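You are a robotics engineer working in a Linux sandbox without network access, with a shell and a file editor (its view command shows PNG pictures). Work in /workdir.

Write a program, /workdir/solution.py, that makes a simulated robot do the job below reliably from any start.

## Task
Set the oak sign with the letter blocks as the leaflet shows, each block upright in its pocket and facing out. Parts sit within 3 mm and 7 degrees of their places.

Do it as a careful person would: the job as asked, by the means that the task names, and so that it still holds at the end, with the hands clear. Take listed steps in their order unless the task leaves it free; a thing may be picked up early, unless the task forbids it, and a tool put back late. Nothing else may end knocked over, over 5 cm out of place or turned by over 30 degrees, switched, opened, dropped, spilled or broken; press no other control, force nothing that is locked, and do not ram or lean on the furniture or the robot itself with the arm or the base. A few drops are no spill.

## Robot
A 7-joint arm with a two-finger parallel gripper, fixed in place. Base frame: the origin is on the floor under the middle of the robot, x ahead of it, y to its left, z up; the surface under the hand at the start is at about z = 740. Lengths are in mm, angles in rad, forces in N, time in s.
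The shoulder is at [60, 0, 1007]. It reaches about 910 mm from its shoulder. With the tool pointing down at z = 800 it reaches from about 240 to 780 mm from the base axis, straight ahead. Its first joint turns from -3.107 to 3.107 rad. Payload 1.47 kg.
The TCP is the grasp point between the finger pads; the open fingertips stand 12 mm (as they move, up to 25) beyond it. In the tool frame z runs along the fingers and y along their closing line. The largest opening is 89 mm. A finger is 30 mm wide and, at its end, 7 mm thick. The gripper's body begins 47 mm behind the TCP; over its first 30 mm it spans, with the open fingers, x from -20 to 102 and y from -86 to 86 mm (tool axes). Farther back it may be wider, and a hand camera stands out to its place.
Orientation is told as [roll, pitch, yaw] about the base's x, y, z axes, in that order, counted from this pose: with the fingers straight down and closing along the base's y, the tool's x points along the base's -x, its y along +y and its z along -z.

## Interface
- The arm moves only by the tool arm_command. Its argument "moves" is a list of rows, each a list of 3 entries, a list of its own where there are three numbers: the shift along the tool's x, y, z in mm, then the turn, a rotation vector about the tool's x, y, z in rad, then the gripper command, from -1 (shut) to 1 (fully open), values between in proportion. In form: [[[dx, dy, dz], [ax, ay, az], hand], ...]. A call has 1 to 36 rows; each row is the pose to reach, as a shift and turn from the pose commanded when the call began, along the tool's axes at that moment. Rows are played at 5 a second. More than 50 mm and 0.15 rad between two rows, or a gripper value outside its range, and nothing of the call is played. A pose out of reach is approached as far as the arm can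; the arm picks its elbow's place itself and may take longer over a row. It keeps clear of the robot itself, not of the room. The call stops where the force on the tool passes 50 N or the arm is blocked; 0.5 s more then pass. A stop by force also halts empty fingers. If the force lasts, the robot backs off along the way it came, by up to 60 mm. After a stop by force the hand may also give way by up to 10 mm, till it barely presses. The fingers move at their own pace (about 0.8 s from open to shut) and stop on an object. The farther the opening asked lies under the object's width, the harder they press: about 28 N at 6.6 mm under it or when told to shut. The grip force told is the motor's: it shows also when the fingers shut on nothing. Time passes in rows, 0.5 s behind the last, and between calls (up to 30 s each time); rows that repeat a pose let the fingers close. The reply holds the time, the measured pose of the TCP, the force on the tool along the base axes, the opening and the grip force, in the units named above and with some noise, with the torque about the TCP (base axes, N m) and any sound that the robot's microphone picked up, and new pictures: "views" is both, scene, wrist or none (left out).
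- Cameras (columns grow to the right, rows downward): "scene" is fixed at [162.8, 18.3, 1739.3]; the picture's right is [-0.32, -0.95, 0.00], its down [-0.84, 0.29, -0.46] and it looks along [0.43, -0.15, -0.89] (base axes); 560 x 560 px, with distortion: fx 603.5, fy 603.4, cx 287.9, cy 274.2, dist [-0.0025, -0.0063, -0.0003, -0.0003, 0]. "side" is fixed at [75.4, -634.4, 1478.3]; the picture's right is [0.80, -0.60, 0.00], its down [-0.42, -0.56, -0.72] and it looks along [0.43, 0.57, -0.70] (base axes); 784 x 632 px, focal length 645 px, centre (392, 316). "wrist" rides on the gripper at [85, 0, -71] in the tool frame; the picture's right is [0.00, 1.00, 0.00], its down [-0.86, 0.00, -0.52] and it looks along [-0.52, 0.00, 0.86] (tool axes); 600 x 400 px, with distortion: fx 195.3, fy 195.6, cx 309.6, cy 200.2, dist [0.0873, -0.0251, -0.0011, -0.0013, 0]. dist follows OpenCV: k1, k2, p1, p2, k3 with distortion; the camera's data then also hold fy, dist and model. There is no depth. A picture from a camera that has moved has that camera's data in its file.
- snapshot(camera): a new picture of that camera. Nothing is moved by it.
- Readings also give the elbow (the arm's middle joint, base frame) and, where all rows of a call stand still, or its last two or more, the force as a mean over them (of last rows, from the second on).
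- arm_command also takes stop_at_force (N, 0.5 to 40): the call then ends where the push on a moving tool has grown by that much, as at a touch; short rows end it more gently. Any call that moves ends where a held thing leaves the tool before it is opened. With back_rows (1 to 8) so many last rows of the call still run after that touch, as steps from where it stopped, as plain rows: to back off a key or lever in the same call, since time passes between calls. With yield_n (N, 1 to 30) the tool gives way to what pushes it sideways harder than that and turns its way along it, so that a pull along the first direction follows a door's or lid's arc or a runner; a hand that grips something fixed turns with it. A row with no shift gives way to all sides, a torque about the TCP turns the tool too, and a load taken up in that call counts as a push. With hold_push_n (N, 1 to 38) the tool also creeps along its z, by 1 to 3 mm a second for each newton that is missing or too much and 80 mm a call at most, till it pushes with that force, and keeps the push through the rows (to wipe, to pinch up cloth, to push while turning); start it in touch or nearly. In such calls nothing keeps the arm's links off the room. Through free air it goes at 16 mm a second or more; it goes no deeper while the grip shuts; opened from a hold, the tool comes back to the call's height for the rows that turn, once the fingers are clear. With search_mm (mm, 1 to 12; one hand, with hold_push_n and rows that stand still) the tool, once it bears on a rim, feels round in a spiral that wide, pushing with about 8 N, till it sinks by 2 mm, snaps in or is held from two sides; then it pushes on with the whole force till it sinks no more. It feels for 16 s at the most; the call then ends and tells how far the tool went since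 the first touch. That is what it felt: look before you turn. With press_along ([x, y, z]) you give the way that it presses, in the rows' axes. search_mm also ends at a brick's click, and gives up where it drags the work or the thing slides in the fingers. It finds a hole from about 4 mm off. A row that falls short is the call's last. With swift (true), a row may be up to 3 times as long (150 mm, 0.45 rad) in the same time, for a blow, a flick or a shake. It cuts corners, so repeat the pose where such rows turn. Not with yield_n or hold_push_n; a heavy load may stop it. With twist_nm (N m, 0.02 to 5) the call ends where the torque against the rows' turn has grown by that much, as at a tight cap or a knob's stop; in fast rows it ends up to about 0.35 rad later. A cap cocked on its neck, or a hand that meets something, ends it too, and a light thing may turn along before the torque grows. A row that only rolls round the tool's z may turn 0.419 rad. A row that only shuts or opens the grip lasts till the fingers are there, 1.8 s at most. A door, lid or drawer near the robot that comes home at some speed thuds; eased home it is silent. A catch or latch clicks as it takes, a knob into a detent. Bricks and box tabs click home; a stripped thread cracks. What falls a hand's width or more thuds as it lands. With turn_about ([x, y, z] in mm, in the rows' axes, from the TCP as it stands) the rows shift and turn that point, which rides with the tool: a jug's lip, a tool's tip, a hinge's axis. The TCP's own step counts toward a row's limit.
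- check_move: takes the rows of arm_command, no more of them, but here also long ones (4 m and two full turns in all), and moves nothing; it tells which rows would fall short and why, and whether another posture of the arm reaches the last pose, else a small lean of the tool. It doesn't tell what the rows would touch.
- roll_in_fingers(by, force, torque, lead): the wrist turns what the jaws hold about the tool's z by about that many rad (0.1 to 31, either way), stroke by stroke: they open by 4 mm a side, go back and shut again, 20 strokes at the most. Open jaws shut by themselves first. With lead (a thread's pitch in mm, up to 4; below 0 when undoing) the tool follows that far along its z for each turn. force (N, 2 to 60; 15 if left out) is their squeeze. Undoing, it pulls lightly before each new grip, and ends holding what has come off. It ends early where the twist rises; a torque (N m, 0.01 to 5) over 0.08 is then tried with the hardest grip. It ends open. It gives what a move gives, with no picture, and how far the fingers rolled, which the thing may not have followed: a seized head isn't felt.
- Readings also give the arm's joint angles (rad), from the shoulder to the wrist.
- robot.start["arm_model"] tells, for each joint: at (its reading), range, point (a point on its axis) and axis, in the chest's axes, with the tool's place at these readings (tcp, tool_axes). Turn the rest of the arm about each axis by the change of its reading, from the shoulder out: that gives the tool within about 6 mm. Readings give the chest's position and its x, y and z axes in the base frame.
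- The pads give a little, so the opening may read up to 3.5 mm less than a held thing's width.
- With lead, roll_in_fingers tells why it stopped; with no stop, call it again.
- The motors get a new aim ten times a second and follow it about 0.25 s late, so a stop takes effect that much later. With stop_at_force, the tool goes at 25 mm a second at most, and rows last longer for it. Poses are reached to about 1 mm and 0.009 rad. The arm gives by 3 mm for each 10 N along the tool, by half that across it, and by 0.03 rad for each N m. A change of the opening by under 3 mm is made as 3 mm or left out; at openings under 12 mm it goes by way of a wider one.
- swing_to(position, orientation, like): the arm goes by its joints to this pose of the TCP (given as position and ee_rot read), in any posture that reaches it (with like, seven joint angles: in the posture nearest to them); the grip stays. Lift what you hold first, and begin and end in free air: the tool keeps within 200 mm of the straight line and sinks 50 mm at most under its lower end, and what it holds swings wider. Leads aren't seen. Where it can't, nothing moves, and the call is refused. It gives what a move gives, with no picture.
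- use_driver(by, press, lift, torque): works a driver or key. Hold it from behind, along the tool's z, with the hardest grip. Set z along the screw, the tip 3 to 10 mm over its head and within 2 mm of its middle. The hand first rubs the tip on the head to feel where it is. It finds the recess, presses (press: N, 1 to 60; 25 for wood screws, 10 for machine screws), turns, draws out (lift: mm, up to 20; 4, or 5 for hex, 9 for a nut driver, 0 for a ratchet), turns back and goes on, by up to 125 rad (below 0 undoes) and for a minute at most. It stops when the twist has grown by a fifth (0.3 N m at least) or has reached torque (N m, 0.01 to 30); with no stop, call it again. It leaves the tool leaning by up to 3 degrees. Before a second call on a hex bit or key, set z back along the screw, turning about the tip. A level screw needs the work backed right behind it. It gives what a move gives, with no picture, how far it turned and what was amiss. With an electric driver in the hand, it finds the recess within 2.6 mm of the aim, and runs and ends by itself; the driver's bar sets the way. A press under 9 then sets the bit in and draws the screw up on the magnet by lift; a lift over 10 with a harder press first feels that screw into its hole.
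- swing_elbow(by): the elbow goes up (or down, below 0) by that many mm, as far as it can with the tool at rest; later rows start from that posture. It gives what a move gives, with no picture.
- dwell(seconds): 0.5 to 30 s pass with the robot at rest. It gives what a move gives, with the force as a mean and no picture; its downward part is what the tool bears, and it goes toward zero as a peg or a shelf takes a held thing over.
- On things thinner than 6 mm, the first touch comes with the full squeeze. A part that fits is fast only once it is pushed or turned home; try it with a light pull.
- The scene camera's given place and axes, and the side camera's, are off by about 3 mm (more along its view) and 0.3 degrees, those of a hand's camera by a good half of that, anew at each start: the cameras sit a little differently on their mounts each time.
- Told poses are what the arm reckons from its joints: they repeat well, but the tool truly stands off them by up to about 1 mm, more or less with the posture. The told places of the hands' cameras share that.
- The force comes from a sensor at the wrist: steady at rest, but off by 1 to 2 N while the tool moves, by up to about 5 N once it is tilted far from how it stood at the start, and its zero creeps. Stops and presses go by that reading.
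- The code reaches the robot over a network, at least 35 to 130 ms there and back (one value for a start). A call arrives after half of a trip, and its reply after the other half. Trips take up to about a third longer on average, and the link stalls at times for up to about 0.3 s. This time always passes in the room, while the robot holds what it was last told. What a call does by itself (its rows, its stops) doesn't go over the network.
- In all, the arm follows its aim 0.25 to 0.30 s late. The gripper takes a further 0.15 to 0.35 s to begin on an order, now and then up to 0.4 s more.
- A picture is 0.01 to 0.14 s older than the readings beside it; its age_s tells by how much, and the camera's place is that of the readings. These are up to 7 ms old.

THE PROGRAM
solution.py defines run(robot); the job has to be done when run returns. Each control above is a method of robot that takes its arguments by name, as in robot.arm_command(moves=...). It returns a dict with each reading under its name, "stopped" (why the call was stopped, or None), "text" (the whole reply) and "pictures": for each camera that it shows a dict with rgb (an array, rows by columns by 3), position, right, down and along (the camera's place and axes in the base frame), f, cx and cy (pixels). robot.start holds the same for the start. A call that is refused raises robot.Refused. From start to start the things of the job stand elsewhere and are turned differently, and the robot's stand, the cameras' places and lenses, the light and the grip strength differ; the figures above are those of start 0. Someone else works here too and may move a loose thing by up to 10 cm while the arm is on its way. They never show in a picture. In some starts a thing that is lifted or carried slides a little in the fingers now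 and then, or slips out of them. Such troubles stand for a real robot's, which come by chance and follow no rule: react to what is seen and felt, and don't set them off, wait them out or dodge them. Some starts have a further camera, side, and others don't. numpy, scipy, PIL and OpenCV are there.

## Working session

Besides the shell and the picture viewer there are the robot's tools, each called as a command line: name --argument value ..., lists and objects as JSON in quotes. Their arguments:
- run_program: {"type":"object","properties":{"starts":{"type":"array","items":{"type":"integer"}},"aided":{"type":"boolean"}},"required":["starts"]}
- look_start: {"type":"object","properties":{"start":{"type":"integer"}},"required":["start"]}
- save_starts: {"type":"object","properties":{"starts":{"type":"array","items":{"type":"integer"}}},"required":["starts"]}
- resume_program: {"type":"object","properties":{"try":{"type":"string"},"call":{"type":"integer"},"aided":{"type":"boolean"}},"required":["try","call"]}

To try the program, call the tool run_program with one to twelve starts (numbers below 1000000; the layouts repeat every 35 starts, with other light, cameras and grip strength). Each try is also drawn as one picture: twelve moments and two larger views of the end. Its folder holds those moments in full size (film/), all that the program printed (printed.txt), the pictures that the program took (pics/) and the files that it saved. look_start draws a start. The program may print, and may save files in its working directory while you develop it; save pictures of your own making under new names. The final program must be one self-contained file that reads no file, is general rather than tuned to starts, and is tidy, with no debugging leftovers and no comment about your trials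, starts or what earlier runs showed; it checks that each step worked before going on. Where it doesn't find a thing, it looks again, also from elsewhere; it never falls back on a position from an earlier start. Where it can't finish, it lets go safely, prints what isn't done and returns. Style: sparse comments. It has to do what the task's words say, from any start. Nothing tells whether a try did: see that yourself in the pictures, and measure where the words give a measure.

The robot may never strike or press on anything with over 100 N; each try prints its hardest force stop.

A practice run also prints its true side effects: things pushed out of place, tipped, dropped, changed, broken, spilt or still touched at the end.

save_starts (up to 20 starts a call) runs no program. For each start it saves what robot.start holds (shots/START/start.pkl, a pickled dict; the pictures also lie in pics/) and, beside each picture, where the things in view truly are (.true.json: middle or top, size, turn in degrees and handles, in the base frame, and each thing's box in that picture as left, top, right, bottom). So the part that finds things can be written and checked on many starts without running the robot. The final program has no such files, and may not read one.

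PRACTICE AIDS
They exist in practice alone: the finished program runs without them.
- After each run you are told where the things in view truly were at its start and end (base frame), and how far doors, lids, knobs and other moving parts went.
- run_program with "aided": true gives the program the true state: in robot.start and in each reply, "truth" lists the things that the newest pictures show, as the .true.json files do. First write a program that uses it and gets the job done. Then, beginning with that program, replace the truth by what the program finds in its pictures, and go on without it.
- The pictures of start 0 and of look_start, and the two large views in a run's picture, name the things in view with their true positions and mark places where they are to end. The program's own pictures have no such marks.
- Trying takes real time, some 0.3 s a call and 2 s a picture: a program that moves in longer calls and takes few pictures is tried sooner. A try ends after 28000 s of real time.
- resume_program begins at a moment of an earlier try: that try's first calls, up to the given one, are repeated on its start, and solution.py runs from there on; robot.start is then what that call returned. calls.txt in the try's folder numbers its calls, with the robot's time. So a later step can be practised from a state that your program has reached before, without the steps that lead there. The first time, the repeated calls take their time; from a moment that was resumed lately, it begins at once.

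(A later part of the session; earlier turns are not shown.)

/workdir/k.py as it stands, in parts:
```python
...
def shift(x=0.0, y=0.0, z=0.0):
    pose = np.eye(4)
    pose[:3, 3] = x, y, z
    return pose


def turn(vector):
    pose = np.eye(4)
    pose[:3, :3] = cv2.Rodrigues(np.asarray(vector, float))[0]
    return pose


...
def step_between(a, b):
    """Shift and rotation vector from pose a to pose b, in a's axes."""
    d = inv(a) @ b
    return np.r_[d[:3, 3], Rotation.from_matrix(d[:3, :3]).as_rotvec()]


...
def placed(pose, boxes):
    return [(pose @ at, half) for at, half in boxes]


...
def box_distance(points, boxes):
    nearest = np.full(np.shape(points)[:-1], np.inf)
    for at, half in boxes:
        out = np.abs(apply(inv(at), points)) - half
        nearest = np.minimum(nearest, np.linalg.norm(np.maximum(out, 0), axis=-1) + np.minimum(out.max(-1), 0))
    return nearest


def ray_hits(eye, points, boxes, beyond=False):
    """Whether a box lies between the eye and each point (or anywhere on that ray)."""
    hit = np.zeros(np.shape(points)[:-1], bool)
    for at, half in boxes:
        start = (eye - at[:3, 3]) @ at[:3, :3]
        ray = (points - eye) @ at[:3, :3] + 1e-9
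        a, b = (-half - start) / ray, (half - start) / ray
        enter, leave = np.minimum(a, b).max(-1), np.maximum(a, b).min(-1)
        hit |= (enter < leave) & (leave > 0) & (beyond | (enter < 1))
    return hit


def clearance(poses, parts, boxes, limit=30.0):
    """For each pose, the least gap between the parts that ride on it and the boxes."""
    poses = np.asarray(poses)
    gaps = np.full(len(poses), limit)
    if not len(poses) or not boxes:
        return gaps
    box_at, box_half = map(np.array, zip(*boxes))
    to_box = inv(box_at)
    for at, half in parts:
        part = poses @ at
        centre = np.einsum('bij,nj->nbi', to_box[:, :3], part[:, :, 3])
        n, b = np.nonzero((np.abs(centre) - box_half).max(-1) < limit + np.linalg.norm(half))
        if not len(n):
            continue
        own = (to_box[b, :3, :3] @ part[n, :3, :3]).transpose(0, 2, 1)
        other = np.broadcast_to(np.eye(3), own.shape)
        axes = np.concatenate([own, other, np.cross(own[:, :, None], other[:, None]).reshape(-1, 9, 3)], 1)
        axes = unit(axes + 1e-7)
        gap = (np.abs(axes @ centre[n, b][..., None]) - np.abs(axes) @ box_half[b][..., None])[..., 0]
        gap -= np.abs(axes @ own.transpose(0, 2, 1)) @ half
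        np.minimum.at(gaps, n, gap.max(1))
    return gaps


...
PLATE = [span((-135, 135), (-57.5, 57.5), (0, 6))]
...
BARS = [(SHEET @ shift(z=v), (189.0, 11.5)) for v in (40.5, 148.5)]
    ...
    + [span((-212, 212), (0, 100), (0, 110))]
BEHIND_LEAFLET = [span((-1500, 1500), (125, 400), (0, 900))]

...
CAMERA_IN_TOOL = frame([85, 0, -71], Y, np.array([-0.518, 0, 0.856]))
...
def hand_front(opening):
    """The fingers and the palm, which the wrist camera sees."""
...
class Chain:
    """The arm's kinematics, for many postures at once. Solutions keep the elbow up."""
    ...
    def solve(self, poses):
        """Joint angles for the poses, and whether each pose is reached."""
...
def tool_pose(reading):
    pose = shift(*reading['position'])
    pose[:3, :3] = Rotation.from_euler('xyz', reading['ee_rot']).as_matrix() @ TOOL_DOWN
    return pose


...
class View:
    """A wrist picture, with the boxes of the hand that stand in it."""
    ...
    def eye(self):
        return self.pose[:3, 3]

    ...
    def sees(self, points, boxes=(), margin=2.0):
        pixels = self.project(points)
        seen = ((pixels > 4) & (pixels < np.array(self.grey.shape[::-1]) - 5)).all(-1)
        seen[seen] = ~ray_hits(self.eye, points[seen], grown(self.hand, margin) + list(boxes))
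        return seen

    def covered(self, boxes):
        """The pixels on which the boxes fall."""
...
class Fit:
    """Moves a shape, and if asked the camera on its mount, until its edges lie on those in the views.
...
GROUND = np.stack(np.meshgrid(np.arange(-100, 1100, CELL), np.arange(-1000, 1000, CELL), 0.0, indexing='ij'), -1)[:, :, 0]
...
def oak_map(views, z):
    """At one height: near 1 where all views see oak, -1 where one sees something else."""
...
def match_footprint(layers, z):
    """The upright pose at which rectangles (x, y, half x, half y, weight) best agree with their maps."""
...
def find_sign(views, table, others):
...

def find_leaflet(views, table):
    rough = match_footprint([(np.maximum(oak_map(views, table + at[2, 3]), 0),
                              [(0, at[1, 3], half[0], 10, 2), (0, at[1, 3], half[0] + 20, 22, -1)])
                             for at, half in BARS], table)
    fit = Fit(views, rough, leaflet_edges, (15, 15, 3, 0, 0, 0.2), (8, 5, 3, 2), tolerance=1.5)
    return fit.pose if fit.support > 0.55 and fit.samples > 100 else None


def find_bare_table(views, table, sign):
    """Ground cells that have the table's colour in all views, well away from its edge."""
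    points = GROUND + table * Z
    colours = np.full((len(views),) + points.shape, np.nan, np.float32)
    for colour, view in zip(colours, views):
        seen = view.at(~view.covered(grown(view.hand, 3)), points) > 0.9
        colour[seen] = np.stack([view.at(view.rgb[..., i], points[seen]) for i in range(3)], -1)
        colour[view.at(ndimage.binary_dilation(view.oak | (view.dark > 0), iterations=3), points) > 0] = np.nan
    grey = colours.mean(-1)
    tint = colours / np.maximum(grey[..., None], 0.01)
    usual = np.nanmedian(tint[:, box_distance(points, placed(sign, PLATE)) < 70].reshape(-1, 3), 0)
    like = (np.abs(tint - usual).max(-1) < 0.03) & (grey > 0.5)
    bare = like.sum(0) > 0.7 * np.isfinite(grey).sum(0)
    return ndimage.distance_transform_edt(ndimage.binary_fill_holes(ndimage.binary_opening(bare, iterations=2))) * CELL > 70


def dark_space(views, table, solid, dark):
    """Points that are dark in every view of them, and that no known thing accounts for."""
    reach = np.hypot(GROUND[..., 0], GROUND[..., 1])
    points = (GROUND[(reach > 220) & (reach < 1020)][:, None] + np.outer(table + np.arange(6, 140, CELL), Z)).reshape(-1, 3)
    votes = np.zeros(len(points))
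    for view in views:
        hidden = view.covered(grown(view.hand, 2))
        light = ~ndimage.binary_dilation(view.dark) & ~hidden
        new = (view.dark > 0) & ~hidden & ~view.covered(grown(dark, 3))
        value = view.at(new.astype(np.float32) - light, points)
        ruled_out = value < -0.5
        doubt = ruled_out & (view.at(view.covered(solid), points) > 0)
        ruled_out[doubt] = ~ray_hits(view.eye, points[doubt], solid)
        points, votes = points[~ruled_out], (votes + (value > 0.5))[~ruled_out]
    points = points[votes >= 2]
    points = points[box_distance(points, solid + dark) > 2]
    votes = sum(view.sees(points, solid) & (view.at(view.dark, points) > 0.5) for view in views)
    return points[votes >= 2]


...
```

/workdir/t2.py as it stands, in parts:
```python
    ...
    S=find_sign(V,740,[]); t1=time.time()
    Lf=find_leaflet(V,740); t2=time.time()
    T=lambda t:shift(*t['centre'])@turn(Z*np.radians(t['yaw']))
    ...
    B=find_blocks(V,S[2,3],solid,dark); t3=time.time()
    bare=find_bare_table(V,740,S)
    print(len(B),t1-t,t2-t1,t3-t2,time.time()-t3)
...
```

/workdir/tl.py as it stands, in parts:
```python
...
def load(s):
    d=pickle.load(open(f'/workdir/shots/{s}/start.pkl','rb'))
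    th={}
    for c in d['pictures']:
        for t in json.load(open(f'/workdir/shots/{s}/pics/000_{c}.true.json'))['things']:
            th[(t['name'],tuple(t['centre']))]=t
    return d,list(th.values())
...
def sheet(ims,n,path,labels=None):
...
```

View /workdir/v/a.png

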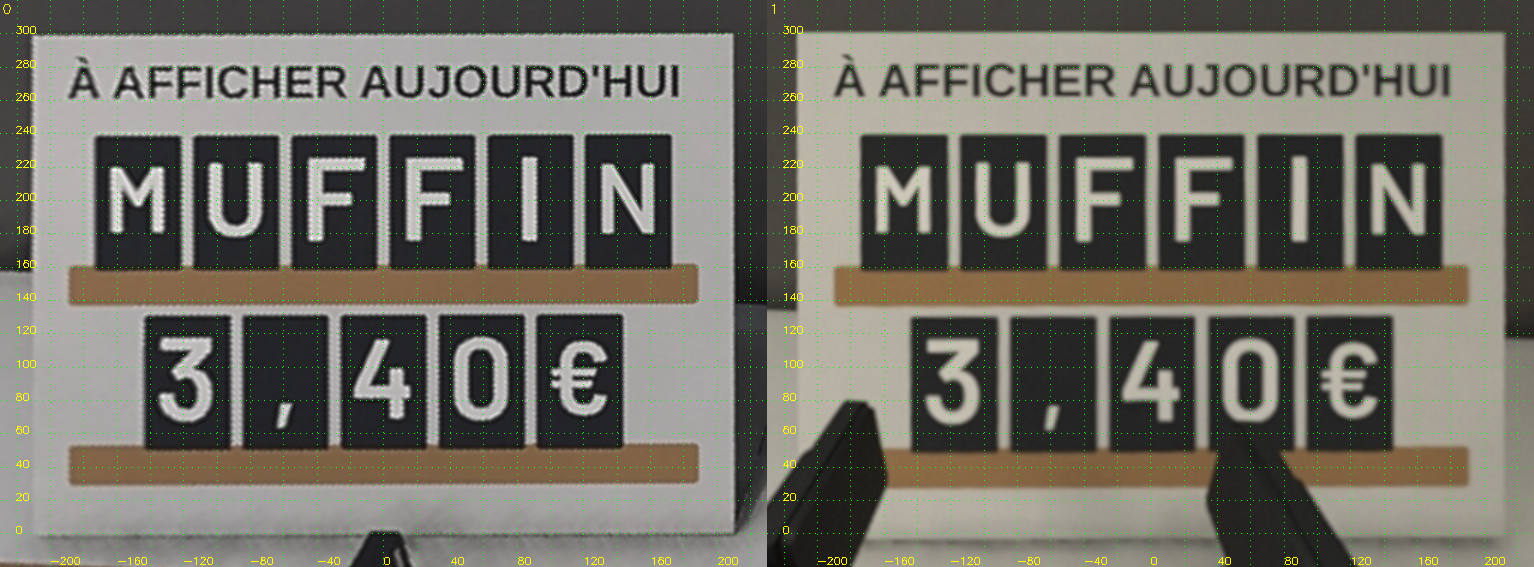

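```bash
cd /workdir; cat > t3.py <<'E'
from k import *
from tl import load,pickle,sheet
ims=[]
for s,ii in ((43,(1,2,3)),(81,(0,1)),(169,(1,))):
    K=pickle.load(open(f'runs/006_start{s}/log.pkl','rb'))
    V=[View(l[2],placed(tool_pose(l[3]),hand_front(l[3]['grip_width'])),np.eye(4)) for l in K]
    for i in ii:
        im=K[i][2]['rgb'].copy(); v=V[i]
        for m,c in ((v.dark>0,(0,255,0)),(v.oak,(255,0,0)),(v.covered(v.hand),(0,0,255))):
            im[m^ndimage.binary_erosion(m)]=c
        ims.append(im)
sheet(ims,3,'v/a.png')
E
python3 t3.py
```

```text
(no output)
```

View /workdir/v/a.png

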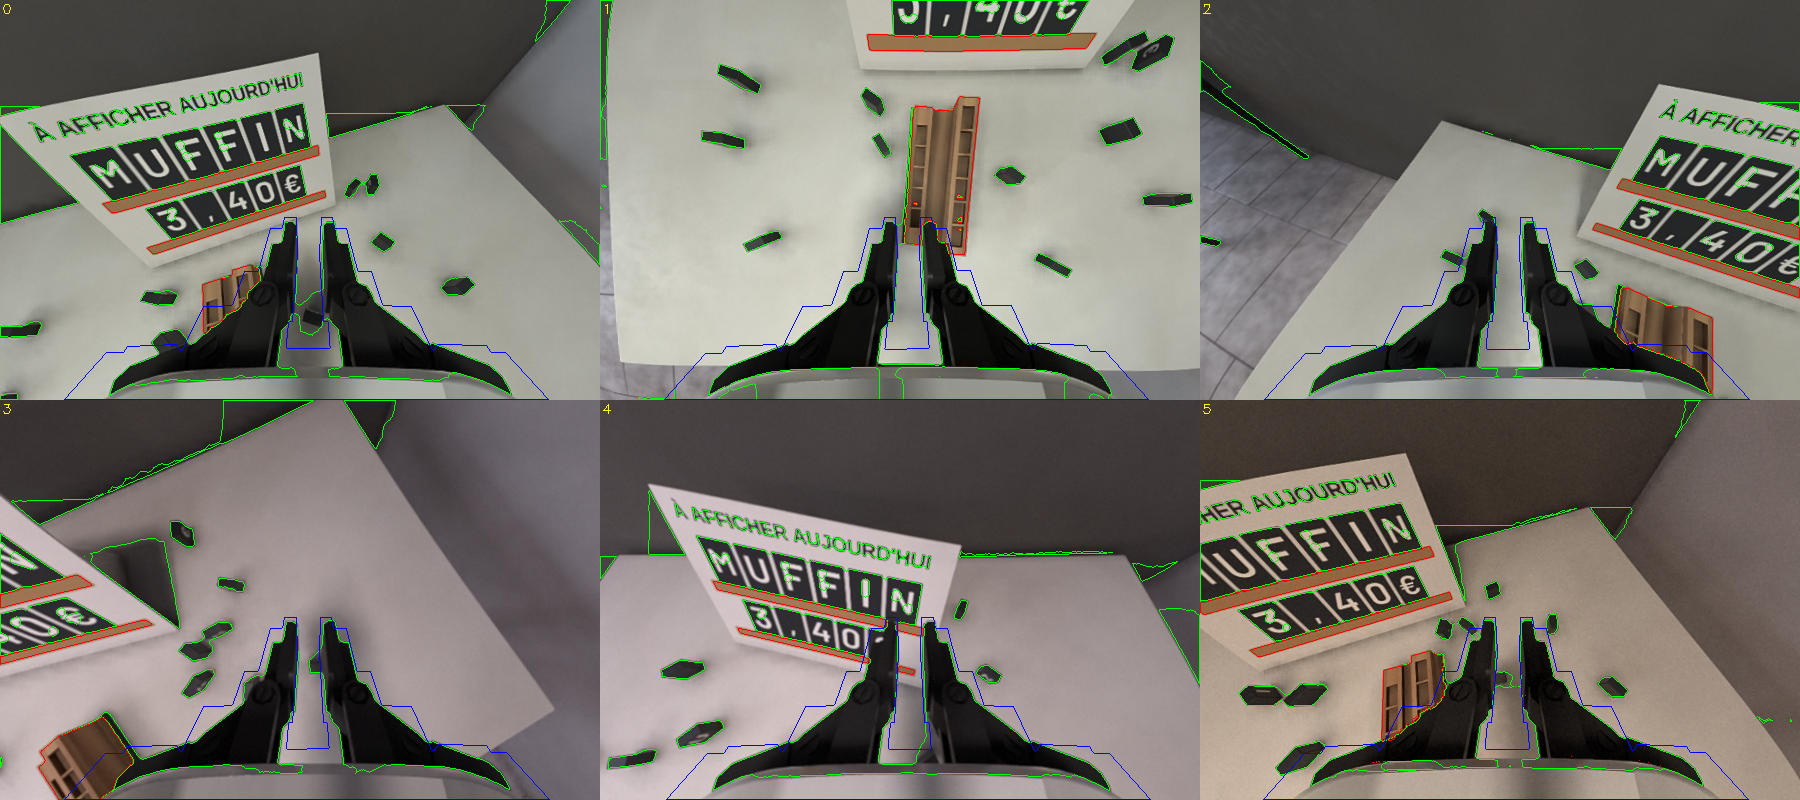

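```bash
cd /workdir; cat > ed.py <<'E'
def sub(f,a,b,n=1):
    p='/workdir/src/'+[x for x in __import__('os').listdir('/workdir/src') if x.startswith(f+'_')][0]
    s=open(p).read(); assert s.count(a)>=1,('missing',a); assert n==0 or s.count(a)==n,('many',a); open(p,'w').write(s.replace(a,b))
def between(f,a,z,b):
    p='/workdir/src/'+[x for x in __import__('os').listdir('/workdir/src') if x.startswith(f+'_')][0]
    s=open(p).read(); i=s.index(a); j=s.index(z,i+1) if z else len(s); open(p,'w').write(s[:i]+b+s[j:])
E
python3 - <<'E'
from ed import *
between('a','def ray_hits','def clearance','''def ray_hits(eye, points, boxes, beyond=False):
    """Whether a box lies between the eye and each point (or anywhere on that ray)."""
    if not boxes:
        return np.zeros(len(points), bool)
    at, half = map(np.array, zip(*boxes))
    start = (eye - at[:, None, :3, 3]) @ at[:, :3, :3]
    ray = (points - eye) @ at[:, :3, :3] + 1e-9
    a, b = (-half[:, None] - start) / ray, (half[:, None] - start) / ray
    enter, leave = np.minimum(a, b).max(-1), np.maximum(a, b).min(-1)
    return ((enter < leave) & (leave > 0) & (beyond | (enter < 1))).any(0)


''')
sub('e','''    rough = match_footprint([(np.maximum(oak_map(views, table + at[2, 3]), 0),
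''','''    away = box_distance(GROUND + table * Z, placed(sign, PLATE)) > 20
    rough = match_footprint([(np.maximum(oak_map(views, table + at[2, 3]), 0) * away,
''')
sub('e','def find_leaflet(views, table):\n','def find_leaflet(views, sign):\n    table = sign[2, 3]\n')
sub('e','def find_bare_table(views, table, sign):','def find_bare_table(views, sign):')
sub('e','    points = GROUND + table * Z\n    colours','    points = GROUND + sign[2, 3] * Z\n    colours')
sub('e','reach < 1020','reach < 1000')
sub('b','(125, 400)','(105, 400)')
E
cat src/[a-e]_*.py > k.py; sed -i 's/find_leaflet(V,740)/find_leaflet(V,S)/; s/find_bare_table(V,740,S)/find_bare_table(V,S)/' t2.py
sed -i '3a import k\nfb=k.fit_block\ndef fb2(v,c,*a):\n    r=fb(v,c,*a); print(c.round(),round(r[0],2),end=" ");return r\nk.fit_block=fb2' t2.py; python3 t2.py
```

```text
43 [  0.3    1.44 -35.99   0.     0.    -0.  ] 0.9980119284294234 [ 3.510e-01 -2.527e+00  2.024e+00 -3.000e-03 -1.000e-03 -1.000e-03] [ 858. -106.  744.] -89.18501506420237
[ 645. -373.  764.] 0.96 [ 525. -464.  767.] 0.99 [ 781. -418.  766.] 0.9 [ 789. -369.  767.] 0.9 [ 566. -182.  767.] 0.93 [694.  75. 767.] 0.89 [618.  58. 767.] 0.98 [723. 308. 767.] 0.94 [618. 339. 768.] 0.92 [887. 185. 862.] 0.44 [910. 213. 831.] 0.5 [945. 236. 786.] 0.12 [440. 278. 766.] 0.97 [ 757. -332.  822.] 0.1 [876. 222. 867.] 0.32 [874. 156. 875.] 0.42 [915. 245. 820.] 0.12 11 3.152456521987915 2.592895984649658 13.406591415405273 0.31426453590393066
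[ 0.1 -1.7  0.6] -3.8 1.0;[ 0.2 -1.7  0.4] -1.9 1.0;[ 0.9 -2.1  0.4] 0.0 1.0;[ 0.7 -1.4  0.3] 4.2 1.0;[ 0.4 -0.6  0.8] 1.0 1.0;[ 0.4 -0.7  0.8] 0.4 1.0;[-0.1 -1.   0.9] 2.2 1.0;[ 0.9 -1.4  0.7] -1.1 1.0;[ 0.3 -0.7  0.6] -1.7 1.0;[191.2 -96.4  67.5] 13.7 0.76;[ 0.3 -0.5  0.8] -2.5 1.0;
81 [ -1.55   2.09 -34.91   0.     0.    -0.  ] 0.9882121807465619 [ 6.640e-01 -2.551e+00  5.370e-01 -2.000e-03 -2.000e-03  2.000e-03] [786. 154. 744.] -103.81215224997466
[686. 441. 768.] 0.86 [591. -54. 768.] 0.8 [581. 362. 768.] 0.85 [527. 578. 768.] 0.85 [ 672. -160.  768.] 0.75 [604. -95. 768.] 0.81 [534. -30. 767.] 0.91 [543. 461. 768.] 0.88 [ 807. -120.  769.] 0.91 [ 458. -224.  769.] 0.84 [665. 728. 820.] 0.2 10 2.9578115940093994 2.906775712966919 8.651312828063965 0.3019986152648926
[ 3.3 -1.   1.8] -1.2 1.0;[ 2.5 -1.9  1.8] -0.1 1.0;[ 2.5 -1.4  2. ] 0.4 1.0;[4.1 0.5 1.9] 2.7 1.0;[ 1.3 -2.8  1.4] -1.6 1.0;[ 0.9 -1.5  1.5] 0.5 1.0;[ 2.2 -1.   1.5] -3.4 1.0;[ 3.3 -0.3  2. ] -1.6 1.0;[ 3.  -3.2  2. ] 0.6 1.0;[ 1.4 -3.2  1.5] 2.4 1.0;
133 [  0.21   2.22 -38.93   0.     0.    -0.  ] 0.9919504643962849 [-1.17  -2.153 -0.171  0.003 -0.    -0.004] [929. -17. 738.] -87.20749807961616
[ 830. -398.  763.] 0.96 [ 734. -324.  764.] 0.96 [652. 225. 764.] 0.98 [731. 234. 764.] 0.96 [ 711. -172.  761.] 0.95 [ 683. -291.  763.] 0.9 [629. 330. 764.] 0.93 [ 657. -228.  765.] 0.97 [564.  77. 764.] 0.98 [536. -68. 764.] 0.98 [463. 251. 764.] 0.9 [646. 201. 787.] 0.04 11 3.3544301986694336 2.63175106048584 7.704012632369995 0.3435399532318115
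[ 0.9 -1.4 -2.3] 4.1 1.0;[ 1.3 -1.1 -2.3] 2.1 1.0;[ 0.5 -0.  -1.7] -2.2 1.0;[ 1.  -0.2 -2.2] 2.2 1.0;[ 1.2 -0.6 -2.4] 2.4 1.0;[ 0.6 -1.  -2.5] -2.6 1.0;[ 1.   0.8 -1.9] -3.0 1.0;[ 0.6 -1.5 -2.2] -2.4 1.0;[ 1.1 -0.1 -1.8] -1.1 1.0;[ 1.1  0.1 -2.2] -2.2 1.0;[ 0.1  0.6 -1.9] -2.1 1.0;Traceback (most recent call last):
  File "/workdir/t2.py", line 19, in <module>
    print(s,step_between(T(th[0]),S).round(2),f.support,step_between(np.eye(4),f.mount).round(3),Lf[:3,3].round(),np.degrees(np.arctan2(Lf[1,0],Lf[0,0])))
                                                                                                 ~~^^^^^^
TypeError: 'NoneType' object is not subscriptable
```

```bash
cd /workdir; cat > t4.py <<'E'
from k import *
from tl import load,pickle,sheet
K=pickle.load(open(f'runs/006_start169/log.pkl','rb'))
V=[View(l[2],placed(tool_pose(l[3]),hand_front(l[3]['grip_width'])),np.eye(4)) for l in K]
S=find_sign(V,740,[]); table=S[2,3]
away = box_distance(GROUND + table * Z, placed(S, PLATE)) > 20
lay=[(np.maximum(oak_map(V, table + at[2, 3]), 0) * away,[(0, at[1, 3], half[0], 10, 2), (0, at[1, 3], half[0] + 20, 22, -1)]) for at, half in BARS]
r=match_footprint(lay,table); f=Fit(V, r, leaflet_edges, (15, 15, 3, 0, 0, 0.2), (8, 5, 3, 2), tolerance=1.5)
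print(table,r.round(2),f.support,f.samples,[l[0].sum() for l in lay])
v=V[0]
R,A=np.meshgrid(np.arange(260,900,25),np.arange(-1.15,1.16,.05))
P=np.c_[60+(R*np.cos(A)).ravel(),(R*np.sin(A)).ravel(),np.full(R.size,755)]
c=Chain(load(0)[0])
def vis(d,r,z,t):
    T=shift(60,0,0)@turn(Z*d)@shift(r,0,z)@turn(-Y*t)@turn(X*np.pi)
    v.pose=T@CAMERA_IN_TOOL; v.hand=placed(T,hand_front(15))
    return v.sees(P,margin=5)*c.solve(T)[1][0]*(np.linalg.norm(P-v.eye,axis=1)<650)
C=[(d,r,z,t) for d in (.2,.35,.5,.65,.8,1.0) for r in (340,420,500,600) for z in (1080,) for t in (.3,.45,.6,.75)]
M=np.array([vis(*x)*1+vis(-x[0],*x[1:]) for x in C])
base=vis(0,480,1080,.85)*1
best=[]
for trial in range(30):
    ii=list(np.random.randint(len(C),size=3))
    for it in range(9):
        n=base+M[ii[1]]+M[ii[2]]+M
        sc=(n>=2).mean(1)+.3*(n>=3).mean(1); ii=ii[1:]+[sc.argmax()]
    n=base+M[ii].sum(0); best.append((round(sc.max(),3),round((n>=2).mean(),3),tuple(sorted(C[i] for i in ii))))
for b in sorted(set(best))[-4:]: print(b)
print(step_between(tool_pose(K[0][3])@CAMERA_IN_TOOL,V[0].told),step_between(tool_pose(K[1][3])@CAMERA_IN_TOOL,V[1].told))
for s in range(0,35,5):
    d=load(s)[0]; p=d['pictures']['wrist']; print(step_between(tool_pose(d)@CAMERA_IN_TOOL,View(p,[],np.eye(4)).told).round(3),p['cx'],p['cy'])
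E
python3 t4.py
```

```text
741.6830313084929 [[  0.    -1.     0.   760.  ]
 [  1.     0.     0.    50.  ]
 [  0.     0.     1.   741.68]
 [  0.     0.     0.     1.  ]] 0.2914691943127962 422 [np.float32(999.0603), np.float32(658.2667)]
(np.float64(1.072), np.float64(0.858), ((0.2, 500, 1080, 0.45), (0.35, 340, 1080, 0.3), (0.35, 340, 1080, 0.3)))
(np.float64(1.127), np.float64(0.943), ((0.2, 340, 1080, 0.3), (0.5, 500, 1080, 0.45), (0.65, 600, 1080, 0.3)))
(np.float64(1.131), np.float64(0.951), ((0.2, 340, 1080, 0.3), (0.5, 600, 1080, 0.3), (0.65, 420, 1080, 0.6)))
[ 8.69883674e-01 -2.66889631e-01 -1.55214841e+00  2.64208878e-03
 -1.62153054e-04  1.62735141e-03] [ 9.18219303e-01 -3.35760112e-01 -1.44037321e+00  1.97653424e-03
 -8.41751452e-04 -6.47418780e-04]
[ 8.000e-01 -4.570e-01 -1.562e+00  0.000e+00  2.000e-03  1.000e-03] 309.6 200.2
[ 0.772 -0.654 -1.129 -0.002  0.     0.   ] 309.6 200.2
[ 8.000e-01 -2.680e-01 -1.682e+00  1.000e-03 -1.000e-03 -1.000e-03] 309.6 200.2
[ 5.56e-01 -2.85e-01 -1.46e+00  1.00e-03  0.00e+00  1.00e-03] 309.6 200.2
[ 6.000e-01 -4.050e-01 -1.648e+00  1.000e-03  2.000e-03 -1.000e-03] 309.6 200.2
[ 8.000e-01 -6.960e-01 -1.941e+00  1.000e-03 -1.000e-03  0.000e+00] 309.6 200.2
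[ 8.720e-01 -3.030e-01 -1.235e+00  1.000e-03 -1.000e-03  1.000e-03] 309.6 200.2
```

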